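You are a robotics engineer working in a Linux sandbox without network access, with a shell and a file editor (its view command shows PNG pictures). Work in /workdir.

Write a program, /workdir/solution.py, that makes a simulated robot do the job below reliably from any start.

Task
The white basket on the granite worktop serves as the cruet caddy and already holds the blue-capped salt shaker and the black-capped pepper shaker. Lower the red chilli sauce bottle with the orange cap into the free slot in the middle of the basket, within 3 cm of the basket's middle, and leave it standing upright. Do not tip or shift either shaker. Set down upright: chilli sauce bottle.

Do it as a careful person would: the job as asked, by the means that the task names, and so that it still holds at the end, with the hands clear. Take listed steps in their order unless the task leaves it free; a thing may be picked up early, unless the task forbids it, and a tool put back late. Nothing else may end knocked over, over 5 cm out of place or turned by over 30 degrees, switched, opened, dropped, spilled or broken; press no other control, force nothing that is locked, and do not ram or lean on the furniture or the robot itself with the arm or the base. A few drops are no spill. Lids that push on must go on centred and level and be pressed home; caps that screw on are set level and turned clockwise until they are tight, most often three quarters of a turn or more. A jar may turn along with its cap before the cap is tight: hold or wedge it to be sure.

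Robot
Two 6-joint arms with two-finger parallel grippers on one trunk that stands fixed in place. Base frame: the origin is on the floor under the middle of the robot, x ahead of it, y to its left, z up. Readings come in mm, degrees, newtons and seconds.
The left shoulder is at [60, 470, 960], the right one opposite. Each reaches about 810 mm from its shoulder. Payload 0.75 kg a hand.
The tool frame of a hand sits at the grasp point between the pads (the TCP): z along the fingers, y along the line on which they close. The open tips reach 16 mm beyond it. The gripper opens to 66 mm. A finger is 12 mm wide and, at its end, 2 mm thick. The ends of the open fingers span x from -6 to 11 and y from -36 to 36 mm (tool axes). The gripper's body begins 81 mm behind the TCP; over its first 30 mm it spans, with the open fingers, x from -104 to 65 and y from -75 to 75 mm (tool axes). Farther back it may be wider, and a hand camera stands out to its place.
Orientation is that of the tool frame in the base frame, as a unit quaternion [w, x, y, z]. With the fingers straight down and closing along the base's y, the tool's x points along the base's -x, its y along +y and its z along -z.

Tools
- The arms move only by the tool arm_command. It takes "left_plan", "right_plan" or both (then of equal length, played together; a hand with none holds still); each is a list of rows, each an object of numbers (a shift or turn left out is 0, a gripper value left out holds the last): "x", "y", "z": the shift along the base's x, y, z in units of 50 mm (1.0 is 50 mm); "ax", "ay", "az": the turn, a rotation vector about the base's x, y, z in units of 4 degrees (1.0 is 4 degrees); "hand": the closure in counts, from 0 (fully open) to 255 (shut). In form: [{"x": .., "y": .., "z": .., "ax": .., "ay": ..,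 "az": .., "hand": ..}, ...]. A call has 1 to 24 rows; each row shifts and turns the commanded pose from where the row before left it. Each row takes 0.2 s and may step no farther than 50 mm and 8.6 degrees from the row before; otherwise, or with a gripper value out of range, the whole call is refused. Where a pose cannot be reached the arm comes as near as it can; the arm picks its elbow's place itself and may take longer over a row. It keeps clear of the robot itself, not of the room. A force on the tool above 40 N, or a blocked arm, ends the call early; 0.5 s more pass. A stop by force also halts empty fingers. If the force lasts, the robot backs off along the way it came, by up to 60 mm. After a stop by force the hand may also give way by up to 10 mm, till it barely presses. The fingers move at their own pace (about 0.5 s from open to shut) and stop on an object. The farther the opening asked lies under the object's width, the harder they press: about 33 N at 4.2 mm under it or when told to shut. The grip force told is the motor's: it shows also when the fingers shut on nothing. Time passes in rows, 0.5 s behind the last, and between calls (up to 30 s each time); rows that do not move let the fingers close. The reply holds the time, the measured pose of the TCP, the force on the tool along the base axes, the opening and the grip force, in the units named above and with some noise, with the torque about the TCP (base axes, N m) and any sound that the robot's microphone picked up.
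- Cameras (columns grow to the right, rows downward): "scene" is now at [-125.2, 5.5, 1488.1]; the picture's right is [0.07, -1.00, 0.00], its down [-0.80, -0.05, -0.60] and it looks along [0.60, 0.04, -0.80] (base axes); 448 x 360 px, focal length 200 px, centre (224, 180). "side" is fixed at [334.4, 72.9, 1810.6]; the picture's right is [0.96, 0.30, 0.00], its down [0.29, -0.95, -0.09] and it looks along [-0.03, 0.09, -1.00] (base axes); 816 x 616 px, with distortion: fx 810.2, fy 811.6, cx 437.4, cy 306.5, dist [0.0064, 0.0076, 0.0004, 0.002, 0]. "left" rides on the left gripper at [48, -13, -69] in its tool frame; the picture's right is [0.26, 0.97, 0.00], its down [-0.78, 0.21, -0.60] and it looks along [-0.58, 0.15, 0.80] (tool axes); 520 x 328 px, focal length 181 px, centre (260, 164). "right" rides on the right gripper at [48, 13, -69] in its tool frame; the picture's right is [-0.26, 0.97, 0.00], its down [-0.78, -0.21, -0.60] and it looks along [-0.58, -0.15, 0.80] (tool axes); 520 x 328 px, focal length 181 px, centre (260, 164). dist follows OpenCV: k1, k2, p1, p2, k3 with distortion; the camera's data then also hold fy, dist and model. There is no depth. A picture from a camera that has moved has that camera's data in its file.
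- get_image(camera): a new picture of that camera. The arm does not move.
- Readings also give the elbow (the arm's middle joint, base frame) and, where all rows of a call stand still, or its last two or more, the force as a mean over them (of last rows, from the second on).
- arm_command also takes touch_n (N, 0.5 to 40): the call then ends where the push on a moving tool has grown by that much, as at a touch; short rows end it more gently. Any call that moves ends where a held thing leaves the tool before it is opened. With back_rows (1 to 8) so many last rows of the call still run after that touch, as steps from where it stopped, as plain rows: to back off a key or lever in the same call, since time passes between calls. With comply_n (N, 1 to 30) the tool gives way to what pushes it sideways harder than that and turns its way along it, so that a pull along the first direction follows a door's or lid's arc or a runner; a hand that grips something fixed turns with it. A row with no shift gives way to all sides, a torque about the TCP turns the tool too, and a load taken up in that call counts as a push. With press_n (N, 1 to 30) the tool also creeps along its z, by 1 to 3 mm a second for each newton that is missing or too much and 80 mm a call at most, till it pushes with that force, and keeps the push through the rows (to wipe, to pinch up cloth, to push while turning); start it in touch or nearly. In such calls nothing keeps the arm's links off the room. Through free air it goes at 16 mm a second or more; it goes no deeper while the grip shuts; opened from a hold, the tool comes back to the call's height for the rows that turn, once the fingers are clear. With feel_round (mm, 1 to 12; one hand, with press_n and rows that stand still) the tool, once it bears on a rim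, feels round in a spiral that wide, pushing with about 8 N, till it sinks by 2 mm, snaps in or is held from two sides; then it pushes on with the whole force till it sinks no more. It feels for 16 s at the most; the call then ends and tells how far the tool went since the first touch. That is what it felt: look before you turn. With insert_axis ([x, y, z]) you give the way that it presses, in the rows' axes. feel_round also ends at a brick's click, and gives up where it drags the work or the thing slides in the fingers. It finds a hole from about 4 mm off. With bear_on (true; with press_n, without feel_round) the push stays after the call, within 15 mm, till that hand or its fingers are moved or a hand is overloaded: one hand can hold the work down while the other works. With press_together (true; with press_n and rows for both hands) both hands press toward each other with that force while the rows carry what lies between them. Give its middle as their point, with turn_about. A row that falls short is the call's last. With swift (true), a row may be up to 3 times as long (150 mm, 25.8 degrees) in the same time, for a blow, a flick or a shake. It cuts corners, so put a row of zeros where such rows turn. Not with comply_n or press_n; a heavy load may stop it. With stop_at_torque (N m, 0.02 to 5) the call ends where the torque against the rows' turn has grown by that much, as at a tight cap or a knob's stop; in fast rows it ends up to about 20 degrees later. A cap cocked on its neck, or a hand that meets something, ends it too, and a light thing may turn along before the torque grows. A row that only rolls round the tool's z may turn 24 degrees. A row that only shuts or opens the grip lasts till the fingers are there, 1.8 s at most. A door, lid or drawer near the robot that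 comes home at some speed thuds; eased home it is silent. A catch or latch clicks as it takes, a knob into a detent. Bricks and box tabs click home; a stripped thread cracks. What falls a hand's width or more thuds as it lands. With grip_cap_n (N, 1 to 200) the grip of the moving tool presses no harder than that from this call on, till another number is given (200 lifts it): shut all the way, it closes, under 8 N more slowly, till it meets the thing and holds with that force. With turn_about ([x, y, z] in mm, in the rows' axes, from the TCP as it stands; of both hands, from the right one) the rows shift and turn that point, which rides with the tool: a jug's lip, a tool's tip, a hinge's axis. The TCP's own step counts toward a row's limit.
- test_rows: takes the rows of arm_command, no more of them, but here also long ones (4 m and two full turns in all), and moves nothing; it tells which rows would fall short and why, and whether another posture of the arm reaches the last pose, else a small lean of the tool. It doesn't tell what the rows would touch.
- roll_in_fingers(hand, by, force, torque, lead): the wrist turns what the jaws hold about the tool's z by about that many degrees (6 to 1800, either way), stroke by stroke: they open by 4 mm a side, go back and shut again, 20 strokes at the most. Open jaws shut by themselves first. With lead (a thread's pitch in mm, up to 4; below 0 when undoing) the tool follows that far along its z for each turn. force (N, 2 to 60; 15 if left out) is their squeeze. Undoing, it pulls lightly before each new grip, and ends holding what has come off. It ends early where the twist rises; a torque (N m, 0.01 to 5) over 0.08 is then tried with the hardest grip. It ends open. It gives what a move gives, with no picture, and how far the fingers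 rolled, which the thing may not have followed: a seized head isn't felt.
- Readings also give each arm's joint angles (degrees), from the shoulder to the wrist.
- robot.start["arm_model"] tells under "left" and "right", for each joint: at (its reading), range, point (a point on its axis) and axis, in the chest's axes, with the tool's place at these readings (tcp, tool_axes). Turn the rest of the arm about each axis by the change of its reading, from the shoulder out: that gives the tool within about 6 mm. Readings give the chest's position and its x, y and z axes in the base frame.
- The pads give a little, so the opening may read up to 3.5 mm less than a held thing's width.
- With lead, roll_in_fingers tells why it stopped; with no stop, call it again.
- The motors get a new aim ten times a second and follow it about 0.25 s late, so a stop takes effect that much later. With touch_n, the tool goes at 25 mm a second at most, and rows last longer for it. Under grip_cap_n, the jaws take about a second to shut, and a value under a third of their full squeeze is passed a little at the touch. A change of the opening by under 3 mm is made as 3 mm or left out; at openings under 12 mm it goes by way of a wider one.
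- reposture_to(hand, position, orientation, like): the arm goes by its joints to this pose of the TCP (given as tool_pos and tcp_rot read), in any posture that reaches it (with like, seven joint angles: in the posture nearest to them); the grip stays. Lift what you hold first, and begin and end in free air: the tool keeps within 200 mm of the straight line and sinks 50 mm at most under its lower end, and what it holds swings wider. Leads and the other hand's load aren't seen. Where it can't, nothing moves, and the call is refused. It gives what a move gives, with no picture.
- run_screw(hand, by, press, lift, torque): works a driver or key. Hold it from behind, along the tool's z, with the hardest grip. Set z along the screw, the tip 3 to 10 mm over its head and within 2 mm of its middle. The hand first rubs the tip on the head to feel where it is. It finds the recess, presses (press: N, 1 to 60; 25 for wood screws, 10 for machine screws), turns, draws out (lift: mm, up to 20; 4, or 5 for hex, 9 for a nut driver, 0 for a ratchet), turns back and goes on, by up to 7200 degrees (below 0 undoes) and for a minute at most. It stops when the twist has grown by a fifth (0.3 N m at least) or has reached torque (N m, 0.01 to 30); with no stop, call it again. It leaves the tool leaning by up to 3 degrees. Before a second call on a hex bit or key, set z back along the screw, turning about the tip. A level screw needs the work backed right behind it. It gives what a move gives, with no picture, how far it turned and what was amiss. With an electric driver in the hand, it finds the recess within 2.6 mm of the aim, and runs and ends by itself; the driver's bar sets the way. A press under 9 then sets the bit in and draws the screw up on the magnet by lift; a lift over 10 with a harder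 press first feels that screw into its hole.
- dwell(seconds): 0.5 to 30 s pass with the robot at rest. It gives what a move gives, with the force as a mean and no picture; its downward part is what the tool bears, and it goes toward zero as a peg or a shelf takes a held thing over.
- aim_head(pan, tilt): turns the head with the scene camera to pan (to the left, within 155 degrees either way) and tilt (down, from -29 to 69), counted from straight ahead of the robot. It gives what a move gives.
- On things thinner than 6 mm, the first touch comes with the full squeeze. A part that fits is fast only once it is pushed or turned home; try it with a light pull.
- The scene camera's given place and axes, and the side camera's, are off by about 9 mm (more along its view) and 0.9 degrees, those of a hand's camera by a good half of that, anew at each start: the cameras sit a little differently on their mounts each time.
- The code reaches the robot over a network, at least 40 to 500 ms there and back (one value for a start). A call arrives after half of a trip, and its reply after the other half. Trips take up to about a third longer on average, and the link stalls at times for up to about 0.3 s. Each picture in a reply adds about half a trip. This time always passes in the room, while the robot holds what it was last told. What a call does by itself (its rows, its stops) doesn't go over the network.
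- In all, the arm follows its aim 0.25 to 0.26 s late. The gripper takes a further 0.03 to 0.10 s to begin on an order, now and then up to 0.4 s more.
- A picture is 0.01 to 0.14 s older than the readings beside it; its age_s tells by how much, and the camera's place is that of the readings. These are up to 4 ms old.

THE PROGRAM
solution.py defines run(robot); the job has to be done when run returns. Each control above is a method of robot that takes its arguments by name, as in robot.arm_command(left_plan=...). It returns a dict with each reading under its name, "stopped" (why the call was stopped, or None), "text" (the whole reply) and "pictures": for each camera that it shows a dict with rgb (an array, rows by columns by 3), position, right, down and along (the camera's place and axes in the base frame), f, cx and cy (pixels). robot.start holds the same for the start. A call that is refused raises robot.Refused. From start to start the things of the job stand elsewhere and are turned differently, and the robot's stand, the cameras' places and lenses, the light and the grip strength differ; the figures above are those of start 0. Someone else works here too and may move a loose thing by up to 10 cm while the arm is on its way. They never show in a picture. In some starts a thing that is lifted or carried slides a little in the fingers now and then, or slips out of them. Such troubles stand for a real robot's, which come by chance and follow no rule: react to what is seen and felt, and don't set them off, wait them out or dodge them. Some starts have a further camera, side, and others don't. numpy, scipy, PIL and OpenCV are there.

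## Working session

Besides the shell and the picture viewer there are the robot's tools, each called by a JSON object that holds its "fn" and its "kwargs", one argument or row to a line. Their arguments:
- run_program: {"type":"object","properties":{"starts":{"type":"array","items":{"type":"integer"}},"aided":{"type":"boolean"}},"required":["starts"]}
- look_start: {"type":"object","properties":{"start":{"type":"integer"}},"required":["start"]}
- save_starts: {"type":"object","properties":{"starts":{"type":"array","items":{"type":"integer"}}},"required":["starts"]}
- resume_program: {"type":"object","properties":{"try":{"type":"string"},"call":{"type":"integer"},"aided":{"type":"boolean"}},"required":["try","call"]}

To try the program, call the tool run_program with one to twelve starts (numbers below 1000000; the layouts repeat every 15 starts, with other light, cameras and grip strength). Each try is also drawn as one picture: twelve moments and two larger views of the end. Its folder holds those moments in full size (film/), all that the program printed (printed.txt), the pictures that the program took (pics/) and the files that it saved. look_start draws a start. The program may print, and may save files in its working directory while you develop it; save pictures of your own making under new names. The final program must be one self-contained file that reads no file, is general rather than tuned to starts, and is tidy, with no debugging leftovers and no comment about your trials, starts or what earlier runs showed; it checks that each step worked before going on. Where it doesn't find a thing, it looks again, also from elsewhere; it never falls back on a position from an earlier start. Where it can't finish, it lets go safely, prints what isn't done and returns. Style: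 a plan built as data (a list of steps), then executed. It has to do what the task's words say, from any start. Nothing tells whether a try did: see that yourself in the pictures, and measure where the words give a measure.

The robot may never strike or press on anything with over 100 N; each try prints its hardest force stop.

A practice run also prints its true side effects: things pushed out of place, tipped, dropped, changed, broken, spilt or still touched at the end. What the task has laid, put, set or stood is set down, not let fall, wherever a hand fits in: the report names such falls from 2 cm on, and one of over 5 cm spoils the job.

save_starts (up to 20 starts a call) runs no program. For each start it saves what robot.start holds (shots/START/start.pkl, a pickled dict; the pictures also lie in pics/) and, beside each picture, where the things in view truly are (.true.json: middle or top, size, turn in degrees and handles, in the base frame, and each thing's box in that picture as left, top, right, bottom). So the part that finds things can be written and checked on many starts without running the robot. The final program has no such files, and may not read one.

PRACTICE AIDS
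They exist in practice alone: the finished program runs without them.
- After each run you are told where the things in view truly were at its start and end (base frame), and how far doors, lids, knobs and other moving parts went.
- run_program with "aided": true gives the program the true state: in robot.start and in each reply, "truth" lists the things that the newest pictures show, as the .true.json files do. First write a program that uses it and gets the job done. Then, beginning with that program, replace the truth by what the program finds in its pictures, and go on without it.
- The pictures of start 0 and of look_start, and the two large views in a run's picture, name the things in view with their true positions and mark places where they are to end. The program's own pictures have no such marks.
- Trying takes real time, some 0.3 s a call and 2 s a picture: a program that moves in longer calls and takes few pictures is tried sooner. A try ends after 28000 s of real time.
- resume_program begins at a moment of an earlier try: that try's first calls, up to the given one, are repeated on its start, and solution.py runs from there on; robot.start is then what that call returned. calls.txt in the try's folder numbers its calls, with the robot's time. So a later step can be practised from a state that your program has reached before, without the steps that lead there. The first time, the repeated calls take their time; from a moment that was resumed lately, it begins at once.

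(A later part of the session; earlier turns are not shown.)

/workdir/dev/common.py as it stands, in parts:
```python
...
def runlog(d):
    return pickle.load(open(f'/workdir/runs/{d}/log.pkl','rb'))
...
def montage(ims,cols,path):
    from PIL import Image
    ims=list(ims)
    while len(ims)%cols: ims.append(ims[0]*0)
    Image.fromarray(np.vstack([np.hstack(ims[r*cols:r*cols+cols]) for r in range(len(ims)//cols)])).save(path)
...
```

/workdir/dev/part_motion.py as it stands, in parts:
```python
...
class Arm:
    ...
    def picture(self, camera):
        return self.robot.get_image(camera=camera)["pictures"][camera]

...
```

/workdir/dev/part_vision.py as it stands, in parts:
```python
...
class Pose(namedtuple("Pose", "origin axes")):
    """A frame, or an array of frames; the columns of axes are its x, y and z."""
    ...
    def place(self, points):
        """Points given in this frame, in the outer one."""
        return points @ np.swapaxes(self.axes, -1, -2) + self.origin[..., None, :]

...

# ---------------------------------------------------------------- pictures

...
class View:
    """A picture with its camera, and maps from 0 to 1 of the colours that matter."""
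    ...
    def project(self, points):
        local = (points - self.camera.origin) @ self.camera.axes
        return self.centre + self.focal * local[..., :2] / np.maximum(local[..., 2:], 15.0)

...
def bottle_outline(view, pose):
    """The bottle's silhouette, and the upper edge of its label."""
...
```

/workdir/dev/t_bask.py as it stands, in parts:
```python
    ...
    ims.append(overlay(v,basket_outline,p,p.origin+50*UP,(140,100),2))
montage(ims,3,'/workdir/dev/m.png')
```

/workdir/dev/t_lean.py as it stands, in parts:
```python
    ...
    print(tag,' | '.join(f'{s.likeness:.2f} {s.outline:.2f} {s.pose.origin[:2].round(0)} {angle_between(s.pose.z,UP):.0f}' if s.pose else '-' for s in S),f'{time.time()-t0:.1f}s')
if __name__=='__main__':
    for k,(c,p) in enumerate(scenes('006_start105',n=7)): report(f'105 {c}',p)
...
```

{"fn": "run_program", "kwargs": {
  "starts": [0,1,2,3]
}}

```text
start 0: the program ran to its end; ended at 129 s after 96 calls; force stops 0; side effects: none; picture: runs/008_start0/film.png
truly, at the start (base frame, mm): chilli sauce bottle middle [303.0, 102.0, 964.0], turned 86.0 degrees; white basket top [546.0, 195.0, 884.0], turned -90.0 degrees; salt shaker middle [546.0, 270.0, 932.0], turned -90.0 degrees; pepper shaker middle [546.0, 120.0, 932.0], turned -90.0 degrees; lid middle [303.0, 102.0, 1043.0], turned 86.0 degrees; salt flip cap middle [544.0, 270.0, 982.0], turned to -0.0 degrees (shut 0.0, open 125.0); pepper flip cap middle [544.0, 120.0, 982.0], turned to -0.0 degrees (shut 0.0, open 125.0); white basket middle [546.0, 195.0, 925.0], turned -90.0 degrees
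truly, at the end (base frame, mm): chilli sauce bottle middle [540.0, 195.0, 968.0], turned 102.0 degrees; white basket top [546.0, 195.0, 884.0], turned -90.0 degrees; salt shaker middle [546.0, 270.0, 932.0], turned -90.0 degrees; pepper shaker middle [546.0, 120.0, 932.0], turned -90.0 degrees; yellow plate middle [480.0, -420.0, 895.0], turned -90.0 degrees; lemon reamer middle [480.0, -615.0, 915.0], turned -90.0 degrees; steel scourer middle [375.0, -685.0, 896.0], turned -90.0 degrees; salt flip cap middle [544.0, 270.0, 982.0], turned to -0.0 degrees (shut 0.0, open 125.0); lid middle [540.0, 195.0, 1047.0], turned 102.0 degrees; tap spout middle [668.0, -239.0, 968.0], turned to 0.0 degrees (shut -25.0, open 20.0); white basket middle [546.0, 195.0, 925.0], turned -90.0 degrees; pepper flip cap middle [544.0, 120.0, 982.0], turned to -0.0 degrees (shut 0.0, open 125.0); tap lever middle [740.0, -330.0, 997.0], turned to -0.0 degrees (shut 0.0, open 28.0); yellow cup middle [420.0, -795.0, 905.0], turned -90.0 degrees; patterned plate middle [753.0, -520.0, 1003.0], turned -90.0 degrees; plate stand middle [720.0, -520.0, 948.0], turned -90.0 degrees
truly, parts that move: salt flip cap turns from 0 (shut) to 125 (open) degrees: -0 at the start, -0 to -0 on the way, -0 at the end; pepper flip cap turns from 0 (shut) to 125 (open) degrees: -0 at the start, -0 to -0 on the way, -0 at the end; tap spout turns from -25 (shut) to 20 (open) degrees: 0 at the start, 0 to 0 on the way, 0 at the end; tap lever turns from 0 (shut) to 28 (open) degrees: -0 at the start, -0 to -0 on the way, -0 at the end
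PRELUDE: toppling toward 92
Couldn't lift it: stopped in row 12 (left hand): the held thing left the tool; the commanded pose is now the measured one.
Couldn't lift it: stopped in row 8 (left hand): the held thing left the tool; the commanded pose is now the measured one.
The bottle stands upright between the shakers, 3 mm from the basket's middle.

start 1: the program ran to its end; ended at 151 s after 141 calls; force stops 0; side effects: chilli sauce bottle tipped; picture: runs/008_start1/film.png
truly, at the start (base frame, mm): chilli sauce bottle middle [392.0, 198.0, 964.0], turned 59.0 degrees; white basket top [563.0, 145.0, 884.0], turned -90.0 degrees; salt shaker middle [563.0, 220.0, 932.0], turned -90.0 degrees; pepper shaker middle [563.0, 70.0, 932.0], turned -90.0 degrees; yellow plate middle [530.0, -470.0, 895.0], turned -90.0 degrees; lid middle [392.0, 198.0, 1043.0], turned 59.0 degrees; lemon reamer middle [530.0, -665.0, 915.0], turned -90.0 degrees; steel scourer middle [425.0, -735.0, 896.0], turned -90.0 degrees; salt flip cap middle [561.0, 220.0, 982.0], turned to -0.0 degrees (shut 0.0, open 125.0); tap spout middle [718.0, -289.0, 968.0], turned to 0.0 degrees (shut -25.0, open 20.0); yellow cup middle [470.0, -845.0, 905.0], turned -90.0 degrees; tap lever middle [790.0, -380.0, 997.0], turned to -0.0 degrees (shut 0.0, open 28.0); plate stand middle [770.0, -570.0, 948.0], turned -90.0 degrees; pepper flip cap middle [561.0, 70.0, 982.0], turned to -0.0 degrees (shut 0.0, open 125.0); patterned plate middle [804.0, -570.0, 1003.0], turned -90.0 degrees; white basket middle [563.0, 145.0, 925.0], turned -90.0 degrees
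truly, at the end (base frame, mm): chilli sauce bottle middle [-61.0, 281.0, 24.0], turned -95.0 degrees; white basket top [563.0, 145.0, 884.0], turned -90.0 degrees; salt shaker middle [563.0, 220.0, 932.0], turned -90.0 degrees; pepper shaker middle [563.0, 70.0, 932.0], turned -90.0 degrees; yellow plate middle [530.0, -470.0, 895.0], turned -90.0 degrees; lemon reamer middle [530.0, -665.0, 915.0], turned -90.0 degrees; steel scourer middle [425.0, -735.0, 896.0], turned -90.0 degrees; salt flip cap middle [561.0, 220.0, 982.0], turned to -0.0 degrees (shut 0.0, open 125.0); tap spout middle [718.0, -289.0, 968.0], turned to 0.0 degrees (shut -25.0, open 20.0); yellow cup middle [470.0, -845.0, 905.0], turned -90.0 degrees; tap lever middle [790.0, -380.0, 997.0], turned to -0.0 degrees (shut 0.0, open 28.0); plate stand middle [770.0, -570.0, 948.0], turned -90.0 degrees; patterned plate middle [804.0, -570.0, 1003.0], turned -90.0 degrees; white basket middle [563.0, 145.0, 925.0], turned -90.0 degrees
truly, parts that move: salt flip cap turns from 0 (shut) to 125 (open) degrees: -0 at the start, -0 to -0 on the way, -0 at the end; tap spout turns from -25 (shut) to 20 (open) degrees: 0 at the start, 0 to 0 on the way, 0 at the end; tap lever turns from 0 (shut) to 28 (open) degrees: -0 at the start, -0 to -0 on the way, -0 at the end; pepper flip cap turns from 0 (shut) to 125 (open) degrees: -0 at the start, -0 to -0 on the way, -0 at the end
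PRELUDE: toppling toward 69
Couldn't find the bottle and the basket: the bottle and the basket with its shakers aren't both to be seen.
Couldn't find the bottle and the basket: the bottle and the basket with its shakers aren't both to be seen.
Couldn't find the bottle and the basket: the bottle and the basket with its shakers aren't both to be seen.
Couldn't find the bottle and the basket: the bottle and the basket with its shakers aren't both to be seen.
Couldn't find the bottle and the basket: the bottle and the basket with its shakers aren't both to be seen.
Couldn't find the bottle and the basket: the bottle and the basket with its shakers aren't both to be seen.
Couldn't find the bottle and the basket: the bottle and the basket with its shakers aren't both to be seen.
Couldn't find the bottle and the basket: the bottle and the basket with its shakers aren't both to be seen.
Couldn't find the bottle and the basket: the bottle and the basket with its shakers aren't both to be seen.
Couldn't find the bottle and the basket: the bottle and the basket with its shakers aren't both to be seen.
Not done: the bottle isn't known to stand upright in the middle of the basket.

start 2: the program ran to its end; ended at 132 s after 114 calls; force stops 0; side effects: chilli sauce bottle tipped; chilli sauce bottle is still touched; picture: runs/008_start2/film.png
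truly, at the start (base frame, mm): chilli sauce bottle middle [292.0, 188.0, 964.0], turned -12.0 degrees; white basket top [462.0, 195.0, 884.0], turned -90.0 degrees; salt shaker middle [462.0, 270.0, 932.0], turned -90.0 degrees; pepper shaker middle [462.0, 120.0, 932.0], turned -90.0 degrees; yellow plate middle [480.0, -420.0, 895.0], turned -90.0 degrees; lemon reamer middle [480.0, -615.0, 915.0], turned -90.0 degrees; salt flip cap middle [460.0, 270.0, 982.0], turned to -0.0 degrees (shut 0.0, open 125.0); lid middle [292.0, 188.0, 1043.0], turned -12.0 degrees; steel scourer middle [375.0, -685.0, 896.0], turned -90.0 degrees; white basket middle [462.0, 195.0, 925.0], turned -90.0 degrees; pepper flip cap middle [460.0, 120.0, 982.0], turned to -0.0 degrees (shut 0.0, open 125.0); yellow cup middle [420.0, -795.0, 905.0], turned -90.0 degrees; plate stand middle [720.0, -520.0, 948.0], turned -90.0 degrees; patterned plate middle [754.0, -520.0, 1003.0], turned -90.0 degrees; tap spout middle [668.0, -239.0, 968.0], turned to 0.0 degrees (shut -25.0, open 20.0); tap lever middle [740.0, -330.0, 997.0], turned to -0.0 degrees (shut 0.0, open 28.0)
truly, at the end (base frame, mm): chilli sauce bottle middle [325.0, 158.0, 1116.0], turned 29.0 degrees; white basket top [477.0, 197.0, 884.0], turned -86.0 degrees; salt shaker middle [470.0, 272.0, 932.0], turned -87.0 degrees; pepper shaker middle [476.0, 121.0, 932.0], turned -87.0 degrees; lid middle [372.0, 95.0, 1121.0], turned 29.0 degrees; yellow plate middle [480.0, -420.0, 895.0], turned -90.0 degrees; pepper flip cap middle [474.0, 121.0, 982.0], turned to -0.0 degrees (shut 0.0, open 125.0); lemon reamer middle [480.0, -615.0, 915.0], turned -90.0 degrees; salt flip cap middle [468.0, 271.0, 982.0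], turned to -0.0 degrees (shut 0.0, open 125.0); steel scourer middle [375.0, -685.0, 896.0], turned -90.0 degrees; white basket middle [477.0, 197.0, 925.0], turned -86.0 degrees; yellow cup middle [420.0, -795.0, 905.0], turned -90.0 degrees; plate stand middle [720.0, -520.0, 948.0], turned -90.0 degrees; patterned plate middle [754.0, -520.0, 1003.0], turned -90.0 degrees; tap spout middle [668.0, -239.0, 968.0], turned to 0.0 degrees (shut -25.0, open 20.0); tap lever middle [740.0, -330.0, 997.0], turned to -0.0 degrees (shut 0.0, open 28.0)
truly, parts that move: salt flip cap turns from 0 (shut) to 125 (open) degrees: -0 at the start, -0 to -0 on the way, -0 at the end; pepper flip cap turns from 0 (shut) to 125 (open) degrees: -0 at the start, -0 to -0 on the way, -0 at the end; tap spout turns from -25 (shut) to 20 (open) degrees: 0 at the start, 0 to 0 on the way, 0 at the end; tap lever turns from 0 (shut) to 28 (open) degrees: -0 at the start, -0 to -0 on the way, -0 at the end
ved.
Couldn't stand the bottle on the worktop: it found no way there; nothing moved.
Couldn't stand the bottle on the worktop: it found no way there; nothing moved.
Couldn't clear the view: the bottle would fall.
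Couldn't stand the bottle on the worktop: it found no way there; nothing moved.
Couldn't stand the bottle on the worktop: it found no way there; nothing moved.
Couldn't stand the bottle on the worktop: it found no way there; nothing moved.
Couldn't stand the bottle on the worktop: it found no way there; nothing moved.
Couldn't clear the view: the bottle would fall.
Couldn't stand the bottle on the worktop: it found no way there; nothing moved.
Couldn't stand the bottle on the worktop: it found no way there; nothing moved.
Couldn't stand the bottle on the worktop: it found no way there; nothing moved.
Couldn't stand the bottle on the worktop: it found no way there; nothing moved.
Couldn't clear the view: the bottle would fall.
Couldn't stand the bottle on the worktop: it found no way there; nothing moved.
Couldn't stand the bottle on the worktop: it found no way there; nothing moved.
Couldn't stand the bottle on the worktop: it found no way there; nothing moved.
Couldn't stand the bottle on the worktop: it found no way there; nothing moved.
Couldn't clear the view: the bottle would fall.
Couldn't stand the bottle on the worktop: it found no way there; nothing moved.
Couldn't stand the bottle on the worktop: it found no way there; nothing moved.
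Couldn't stand the bottle on the worktop: it found no way there; nothing moved.
Couldn't stand the bottle on the worktop: it found no way there; nothing moved.
Couldn't clear the view: the bottle would fall.
Couldn't stand the bottle on the worktop: it found no way there; nothing moved.
Couldn't stand the bottle on the worktop: it found no way there; nothing moved.
Couldn't stand the bottle on the worktop: it found no way there; nothing moved.
Couldn't stand the bottle on the worktop: it found no way there; nothing moved.
Couldn't clear the view: the bottle would fall.
Couldn't stand the bottle on the worktop: it found no way there; nothing moved.
Couldn't stand the bottle on the worktop: it found no way there; nothing moved.
Couldn't stand the bottle on the worktop: it found no way there; nothing moved.
Couldn't stand the bottle on the worktop: it found no way there; nothing moved.
Couldn't clear the view: the bottle would fall.
Not done: the bottle isn't known to stand upright in the middle of the basket.

start 3: the program ran to its end; ended at 274 s after 204 calls; force stops 6, the hardest at 40 N; side effects: chilli sauce bottle tipped; picture: runs/008_start3/film.png
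truly, at the start (base frame, mm): chilli sauce bottle middle [324.0, 211.0, 964.0], turned 78.0 degrees; white basket top [526.0, 145.0, 884.0], turned -90.0 degrees; salt shaker middle [526.0, 220.0, 932.0], turned -90.0 degrees; pepper shaker middle [526.0, 70.0, 932.0], turned -90.0 degrees; lid middle [324.0, 211.0, 1043.0], turned 78.0 degrees; yellow plate middle [480.0, -470.0, 895.0], turned -90.0 degrees; salt flip cap middle [524.0, 220.0, 982.0], turned to -0.0 degrees (shut 0.0, open 125.0); lemon reamer middle [480.0, -665.0, 915.0], turned -90.0 degrees; steel scourer middle [375.0, -735.0, 896.0], turned -90.0 degrees; white basket middle [526.0, 145.0, 925.0], turned -90.0 degrees; pepper flip cap middle [524.0, 70.0, 982.0], turned to -0.0 degrees (shut 0.0, open 125.0); tap spout middle [668.0, -289.0, 968.0], turned to 0.0 degrees (shut -25.0, open 20.0); tap lever middle [740.0, -380.0, 997.0], turned to -0.0 degrees (shut 0.0, open 28.0); plate stand middle [720.0, -570.0, 948.0], turned -90.0 degrees; patterned plate middle [754.0, -570.0, 1003.0], turned -90.0 degrees; yellow cup middle [420.0, -845.0, 905.0], turned -90.0 degrees
truly, at the end (base frame, mm): chilli sauce bottle middle [420.0, 255.0, 904.0], turned 157.0 degrees; white basket top [517.0, 153.0, 884.0], turned -89.0 degrees; salt shaker middle [516.0, 209.0, 932.0], turned -71.0 degrees; pepper shaker middle [519.0, 78.0, 932.0], turned -89.0 degrees; yellow plate middle [480.0, -470.0, 895.0], turned -90.0 degrees; lemon reamer middle [480.0, -665.0, 915.0], turned -90.0 degrees; steel scourer middle [375.0, -735.0, 896.0], turned -90.0 degrees; lid middle [451.0, 328.0, 904.0], turned 157.0 degrees; tap spout middle [668.0, -289.0, 968.0], turned to 0.0 degrees (shut -25.0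, open 20.0); salt flip cap middle [514.0, 208.0, 982.0], turned to -0.0 degrees (shut 0.0, open 125.0); tap lever middle [740.0, -380.0, 997.0], turned to -0.0 degrees (shut 0.0, open 28.0); plate stand middle [720.0, -570.0, 948.0], turned -90.0 degrees; patterned plate middle [754.0, -570.0, 1003.0], turned -90.0 degrees; yellow cup middle [420.0, -845.0, 905.0], turned -90.0 degrees; white basket middle [517.0, 153.0, 925.0], turned -89.0 degrees; pepper flip cap middle [516.0, 78.0, 982.0], turned to -0.0 degrees (shut 0.0, open 125.0)
truly, parts that move: salt flip cap turns from 0 (shut) to 125 (open) degrees: -0 at the start, -0.1 to -0 on the way, -0 at the end; pepper flip cap turns from 0 (shut) to 125 (open) degrees: -0 at the start, -0 to -0 on the way, -0 at the end; tap spout turns from -25 (shut) to 20 (open) degrees: 0 at the start, 0 to 0 on the way, 0 at the end; tap lever turns from 0 (shut) to 28 (open) degrees: -0 at the start, -0 to -0 on the way, -0 at the end
PRELUDE: toppling toward 33
Couldn't put the fingers round it: stopped in row 2 (left hand): the force on the tool passed its limit at 40 N (the readings are from after the stop); the commanded pose is now the measured one.
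Couldn't put the fingers round it: stopped in row 2 (left hand): the force on the tool passed its limit at 40 N (the readings are from after the stop); the commanded pose is now the measured one.
Couldn't put the fingers round it: stopped in row 2 (left hand): the force on the tool passed its limit at 40 N (the readings are from after the stop); the commanded pose is now the measured one.
Couldn't put the fingers round it: stopped in row 2 (left hand): the force on the tool passed its limit at 40 N (the readings are from after the stop); the commanded pose is now the measured one.
Couldn't put the fingers round it: stopped in row 2 (left hand): the force on the tool passed its limit at 40 N (the readings are from after the stop); the commanded pose is now the measured one.
Couldn't put the fingers round it: stopped in row 2 (left hand): the force on the tool passed its limit at 40 N (the readings are from after the stop); the commanded pose is now the measured one.
Couldn't come close to it: the bottle isn't where it was.
Couldn't come close to it: the bottle isn't where it was.
Couldn't come close to it: the bottle isn't where it was.
Couldn't come close to it: the bottle isn't where it was.
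Not done: the bottle isn't known to stand upright in the middle of the basket.
```

```bash
cd /workdir/dev; python show2.py 008_start0; python show2.py 008_start2 | head -24; head -5 ../runs/008_start2/printed.txt;  python show2.py 008_start3 | head -36; python show2.py 008_start1 | head -12
```

```text
===== 008_start0
clear the view ok  t   8 op 66 foot None lean None q567 [2, 65, -2]
find the bottl ok  t   9 op 66 foot [314, 114, 880] lean 0 q567 [2, 65, -2] r1.76 r1.61 r1.60 r1.28
   grip 158.0 pitch 40 roll 0 basket [568, 215]
look at the bo ok  t  13 op 66 foot [302, 102, 880] lean 0 q567 [-1, 38, 1] c1.82
come close to  ok  t  15 op 66 foot [305, 100, 880] lean 0 q567 [0, 30, -1] c1.78
put the finger ok  t  18 op 66 foot [305, 101, 880] lean 0 q567 [0, 22, 0] c1.70
grip it        ok  t  20 op 26 foot [305, 99, 880] lean 1 q567 [0, 22, 0] inh [3, 0, -5] c1.56
clear the view ok  t  34 op 66 foot [305, 101, 880] lean 0 q567 [2, 67, -2]
find the bottl ok  t  35 op 66 foot [295, 146, 880] lean 0 q567 [2, 67, -2] r1.67 r1.74 r1.37 r1.36
   grip 158.0 pitch 40 roll 0 basket [568, 215]
look at the bo ok  t  39 op 66 foot [283, 134, 880] lean 0 q567 [0, 44, 1] c1.83
come close to  ok  t  42 op 66 foot [285, 132, 880] lean 0 q567 [1, 31, -2] c1.76
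put the finger ok  t  45 op 66 foot [286, 132, 880] lean 0 q567 [-1, 22, 1] c1.72
grip it        ok  t  47 op 26 foot [287, 131, 880] lean 1 q567 [0, 22, 1] inh [3, 0, -7] c1.55
      rows 12 [  3.  -1. 131.] -> [294, 120, 1161] F [0, 0, 0] stopped in row 12 (left hand): the held thing left the tool;
lift it        BAD t  50 op  0 foot [288, 128, 1005] lean 1 q567 [0, 49, 1] inh [3, 0, -7]
let go         ok  t  52 op 66 foot [286, 132, 880] lean 0 q567 [0, 49, 1]
clear the view ok  t  55 op 66 foot [286, 132, 880] lean 0 q567 [2, 66, -1]
find the bottl ok  t  56 op 66 foot [312, 135, 880] lean 0 q567 [2, 66, -1] r1.75 r1.53 r1.45 r1.30
   grip 158.0 pitch 40 roll 0 basket [567, 215]
look at the bo ok  t  60 op 66 foot [301, 123, 880] lean 0 q567 [-1, 43, 2] c1.83
come close to  ok  t  63 op 66 foot [302, 121, 880] lean 0 q567 [0, 30, -1] c1.73
put the finger ok  t  66 op 66 foot [303, 121, 880] lean 0 q567 [0, 21, 0] c1.68
grip it        ok  t  68 op 26 foot [304, 119, 880] lean 1 q567 [-1, 22, 1] inh [4, 0, -7] c1.53
      rows 12 [  2.  -2. 132.] -> [311, 108, 1132] F [0, 2, -1] stopped in row 8 (left hand): the held thing left the tool; 
lift it        BAD t  71 op  0 foot [306, 117, 975] lean 1 q567 [0, 43, 0] inh [4, 0, -7]
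let go         ok  t  72 op 66 foot [303, 121, 880] lean 0 q567 [0, 43, 0]
clear the view ok  t  76 op 66 foot [303, 121, 880] lean 0 q567 [1, 67, -1]
find the bottl ok  t  77 op 66 foot [325, 127, 880] lean 0 q567 [1, 67, -1] r1.78 r1.53 r1.52 r1.26
   grip 158.0 pitch 40 roll 0 basket [572, 215]
look at the bo ok  t  81 op 66 foot [313, 115, 880] lean 0 q567 [-1, 42, 2] c1.84
come close to  ok  t  84 op 66 foot [315, 113, 880] lean 0 q567 [0, 30, 0] c1.75
put the finger ok  t  87 op 66 foot [316, 113, 880] lean 0 q567 [1, 22, -1] c1.70
grip it        ok  t  89 op 26 foot [318, 111, 880] lean 2 q567 [1, 22, -1] inh [3, 0, -8] c1.52
lift it        ok  t  93 op 26 foot [317, 111, 1004] lean 1 q567 [0, 50, 0] inh [3, 0, -8] c1.55
carry it over  ok  t  98 op 26 foot [565, 203, 1023] lean 2 q567 [1, 55, -1] inh [3, 0, -8] c1.67
line it up wit ok  t 104 op 26 foot [536, 191, 1013] lean 0 q567 [0, 55, 0] inh [3, 0, -8] l1.40 c1.66 l1.45
lower it betwe ok  t 108 op 26 foot [536, 194, 934] lean 0 q567 [1, 39, -1] inh [3, 0, -8] c1.59 l1.33
set it down    ok  t 117 op 26 foot [543, 194, 884] lean 1 q567 [0, 28, 0] inh [3, 0, -8] c1.62 c1.67 c1.65 c1.63
let go         ok  t 119 op 66 foot [543, 194, 884] lean 1 q567 [0, 28, 0]
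withdraw the h ok  t 123 op 66 foot [543, 194, 884] lean 1 q567 [0, 36, 0]
check that it  ok  t 123 op 66 foot [543, 194, 884] lean 1 q567 [0, 36, 0] c1.80
take the hand  ok  t 128 op 66 foot [543, 194, 884] lean 1 q567 [0, 68, 0]
check that it  ok  t 129 op 66 foot [543, 194, 884] lean 1 q567 [0, 68, 0] r1.50 r1.50
===== 008_start2
clear the view ok  t   3 op 66 foot None lean None q567 [1, 65, 0]
find the bottl ok  t   5 op 66 foot [283, 195, 880] lean 0 q567 [1, 65, 0] r1.74 r1.77 r1.37 r1.33
   grip 158.0 pitch 40 roll 0 basket [452, 202]
look at the bo ok  t  10 op 66 foot [299, 191, 880] lean 0 q567 [-1, 46, 1] c1.75
come close to  ok  t  13 op 66 foot [295, 197, 880] lean 0 q567 [-1, 36, 9] c1.67
put the finger ok  t  17 op 66 foot [296, 197, 880] lean 0 q567 [1, 23, 4] c1.60
grip it        ok  t  20 op 27 foot [298, 195, 880] lean 1 q567 [1, 22, 4] inh [1, 0, -6] c1.42
clear the view ok  t  36 op 66 foot [296, 197, 880] lean 0 q567 [8, 66, -5]
find the bottl ok  t  38 op 66 foot [297, 204, 904] lean 90 q567 [8, 66, -5] r0.84 r1.17 r1.40 r1.63
   grip 95.0 pitch 90 roll 5 basket [459, 202]
look at the bo ok  t  43 op 66 foot [306, 200, 909] lean 91 q567 [2, 105, -2] c1.70
come close to  ok  t  48 op 66 foot [305, 203, 914] lean 91 q567 [2, 82, -5] c1.54
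put the finger ok  t  52 op 66 foot [305, 203, 911] lean 90 q567 [3, 73, -5] c1.26
grip it        ok  t  55 op 47 foot [304, 203, 911] lean 90 q567 [3, 73, -5] inh [0, 0, 6] c1.15
lift it        BAD t  63 op 46 foot [278, 232, 1110] lean 89 q567 [3, 107, -3] inh [0, 0, 5] c1.27
stand the bott BAD t  63 op 46 foot [278, 232, 1109] lean 89 q567 [3, 107, -3] inh [0, 0, 5] c1.34
stand the bott BAD t  63 op 46 foot [278, 232, 1110] lean 89 q567 [3, 107, -3] inh [0, 0, 5] c1.29
stand the bott BAD t  63 op 46 foot [278, 232, 1109] lean 89 q567 [3, 107, -3] inh [0, 0, 5] c1.27
stand the bott BAD t  63 op 46 foot [278, 232, 1109] lean 89 q567 [3, 107, -3] inh [0, 0, 5] c1.30
clear the view BAD t  63 op 46 foot [278, 232, 1109] lean 89 q567 [3, 107, -3] inh [0, 0, 5]
stand the bott BAD t  63 op 46 foot [278, 231, 1109] lean 88 q567 [3, 107, -3] inh [0, 0, 5] c1.31
stand the bott BAD t  63 op 46 foot [278, 231, 1109] lean 88 q567 [3, 107, -3] inh [0, 0, 5] c1.29
stand the bott BAD t  63 op 46 foot [278, 231, 1109] lean 88 q567 [3, 107, -3] inh [0, 0, 5] c1.31
PRELUDE: toppling toward -26
Couldn't lift it: it found no way there; nothing moved.
Couldn't stand the bottle on the worktop: it found no way there; nothing moved.
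Couldn't stand the bottle on the worktop: it found no way there; nothing moved.
Couldn't stand the bottle on the worktop: it found no way there; nothing moved.
===== 008_start3
clear the view ok  t   4 op 66 foot None lean None q567 [0, 65, 0]
find the bottl ok  t   6 op 66 foot [306, 211, 880] lean 0 q567 [1, 65, -1] r1.83 r1.51 r1.54 r1.23
   grip 158.0 pitch 40 roll 0 basket [504, 146]
look at the bo ok  t   9 op 66 foot [322, 202, 880] lean 0 q567 [-1, 46, 1] c1.76
come close to  ok  t  13 op 66 foot [320, 201, 880] lean 0 q567 [1, 34, -8] c1.71
put the finger ok  t  19 op 66 foot [317, 202, 880] lean 0 q567 [1, 19, -8] c1.74 c1.69
grip it        ok  t  21 op 27 foot [318, 199, 880] lean 2 q567 [1, 19, -8] inh [1, 0, -11] c1.63
clear the view ok  t  34 op 66 foot [317, 202, 880] lean 0 q567 [-10, 65, 4]
find the bottl ok  t  35 op 66 foot [383, 172, 904] lean 90 q567 [-10, 65, 4] r0.88 r1.30 r1.34 r1.62
   grip 95.0 pitch 90 roll -95 basket [505, 144]
look at the bo ok  t  39 op 66 foot [438, 162, 902] lean 89 q567 [-1, 113, 91] c1.59
come close to  ok  t  47 op 66 foot [416, 164, 893] lean 88 q567 [-1, 84, 93] c1.18 c1.39
      rows 2 [-5.  1. -7.] -> [448, 252, 916] F [0, 0, 3] stopped in row 2 (left hand): the force on the tool passed i
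put the finger BAD t  56 op 66 foot [405, 166, 892] lean 88 q567 [-1, 72, 92] c1.47 c1.57
withdraw the h ok  t  58 op 66 foot [405, 166, 892] lean 88 q567 [-1, 89, 92]
clear the view ok  t  63 op 66 foot [405, 166, 892] lean 88 q567 [-9, 65, 4]
find the bottl ok  t  64 op 66 foot [381, 173, 904] lean 90 q567 [-9, 65, 4] r0.89 r1.34 r1.23 r1.66
   grip 95.0 pitch 90 roll -95 basket [502, 146]
look at the bo ok  t  68 op 66 foot [434, 164, 897] lean 88 q567 [-1, 112, 91] c1.66
come close to  ok  t  76 op 66 foot [411, 166, 893] lean 88 q567 [-1, 84, 92] c1.13 c1.41
      rows 2 [-4.  1. -7.] -> [447, 252, 916] F [0, 1, 2] stopped in row 2 (left hand): the force on the tool passed i
put the finger BAD t  84 op 66 foot [404, 166, 891] lean 88 q567 [-1, 72, 92] c1.56 c1.50
withdraw the h ok  t  87 op 66 foot [404, 166, 891] lean 88 q567 [-1, 89, 92]
clear the view ok  t  91 op 66 foot [404, 166, 891] lean 88 q567 [-9, 66, 4]
find the bottl ok  t  92 op 66 foot [380, 174, 904] lean 90 q567 [-9, 65, 4] r0.83 r1.32 r1.33 r1.67
   grip 95.0 pitch 90 roll -95 basket [502, 145]
look at the bo ok  t  97 op 66 foot [432, 164, 901] lean 88 q567 [-1, 112, 91] c1.61
come close to  ok  t 104 op 66 foot [410, 166, 894] lean 88 q567 [-1, 84, 93] c1.18 c1.45
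      rows 2 [-3.  1. -7.] -> [445, 252, 916] F [1, 0, 3] stopped in row 2 (left hand): the force on the tool passed i
put the finger BAD t 114 op 66 foot [403, 166, 892] lean 88 q567 [-1, 72, 92] c1.49 c1.51 c1.52
withdraw the h ok  t 117 op 66 foot [403, 166, 892] lean 88 q567 [-1, 89, 92]
clear the view ok  t 121 op 66 foot [403, 166, 892] lean 88 q567 [-9, 65, 4]
find the bottl ok  t 122 op 66 foot [379, 173, 904] lean 90 q567 [-9, 65, 4] r0.84 r1.24 r1.37 r1.72
   grip 95.0 pitch 90 roll -98 basket [500, 148]
look at the bo ok  t 126 op 66 foot [432, 165, 901] lean 89 q567 [-1, 112, 94] c1.58
===== 008_start1
clear the view ok  t   3 op 66 foot None lean None q567 [1, 65, -1]
find the bottl ok  t   4 op 66 foot [411, 203, 880] lean 0 q567 [1, 65, -1] r1.74 r1.46 r1.37 r1.28
   grip 158.0 pitch 30 roll 0 basket [586, 149]
look at the bo ok  t   7 op 66 foot [399, 206, 880] lean 0 q567 [0, 25, 0] c1.62
come close to  ok  t  10 op 66 foot [399, 209, 880] lean 0 q567 [-4, 12, 12] c1.79
put the finger ok  t  14 op 66 foot [399, 207, 880] lean 0 q567 [0, 7, 7] c1.70
grip it        ok  t  16 op 27 foot [398, 207, 880] lean 1 q567 [2, 7, 5] inh [-1, 1, -7] c1.57
clear the view ok  t  30 op 66 foot [399, 207, 880] lean 0 q567 [10, 69, -4]
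find the bottl BAD t  39 op 66 foot [399, 207, 880] lean 0 q567 [3, 99, 4] r0.00 r0.00 r0.00 r0.00 r0.00 r0.00 r0.00 r0.00 r0.00 r0.00 r0.00 r0.00 r0.00 r0.00 r0.00 r0.00
clear the view ok  t  42 op 66 foot [399, 207, 880] lean 0 q567 [6, 69, 0]
find the bottl BAD t  51 op 66 foot [399, 207, 880] lean 0 q567 [4, 98, 4] r0.00 r0.00 r0.00 r0.00 r0.00 r0.00 r0.00 r0.00 r0.00 r0.00 r0.00 r0.00 r0.00 r0.00 r0.00 r0.00
```

View /workdir/runs/008_start3/film.png

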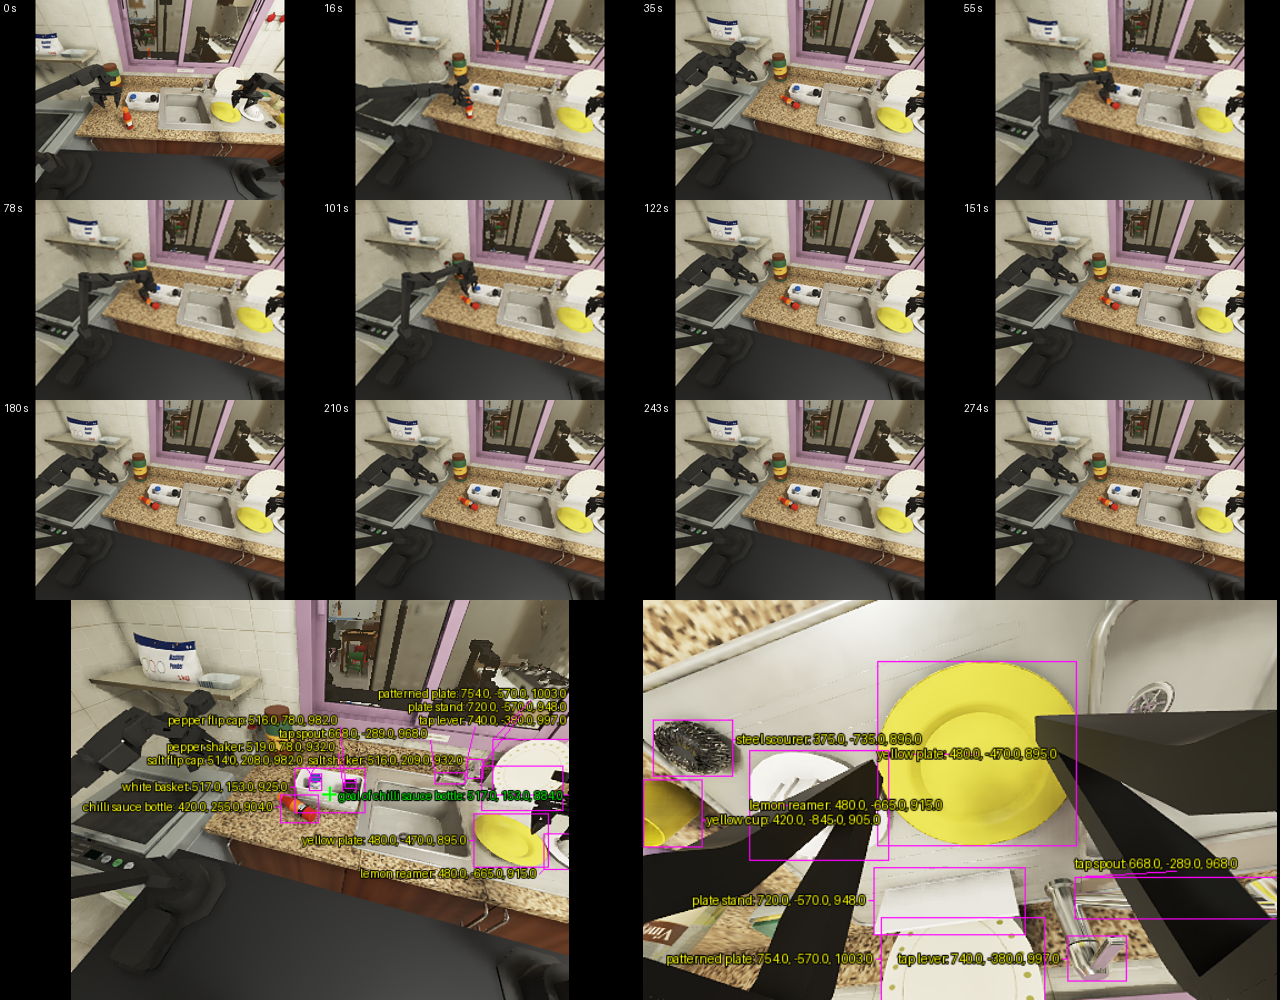

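```bash
cd /workdir/dev; cat > ov.py <<'E'
import sys; sys.path.insert(0,'/workdir/dev')
from common import *
from part_vision import *
def closes(d,kind='close'):
    L=runlog(d); out=[]; p=None
    for t,r in L:
        if r.get('call',('',))[0]=='get_image': p=list(r['pictures'].values())[0]
        if t==kind: out.append((r,p))
    return out
def draw(r,p):
    v=View(p,Pose(*r['camera'])); im=np.ascontiguousarray(p['rgb']).copy()
    if r['pose']:
        P=Pose(*r['pose'])
        for cue,pts,n in bottle_outline(v,P):
            for q in v.project(P.place(pts)): cv2.circle(im,tuple(np.round(q).astype(int).tolist()),1,(0,255,0),-1)
    cv2.putText(im,f"{r['step'][:16]} {r['like']:.2f} {r['out']:.2f}",(4,16),0,0.5,(0,255,255),1)
    return im
if __name__=='__main__':
    ims=[]
    for a in sys.argv[1:]:
        d,sl=a.split(':',1); C=closes(d)
        ims+=[draw(*C[int(i)]) for i in sl.split(',')]
    montage(ims,3,'/workdir/dev/m.png')
E
python ov.py 008_start2:4,5,6,7,8 008_start3:5,6,7,9
```

```text
(no output)
```

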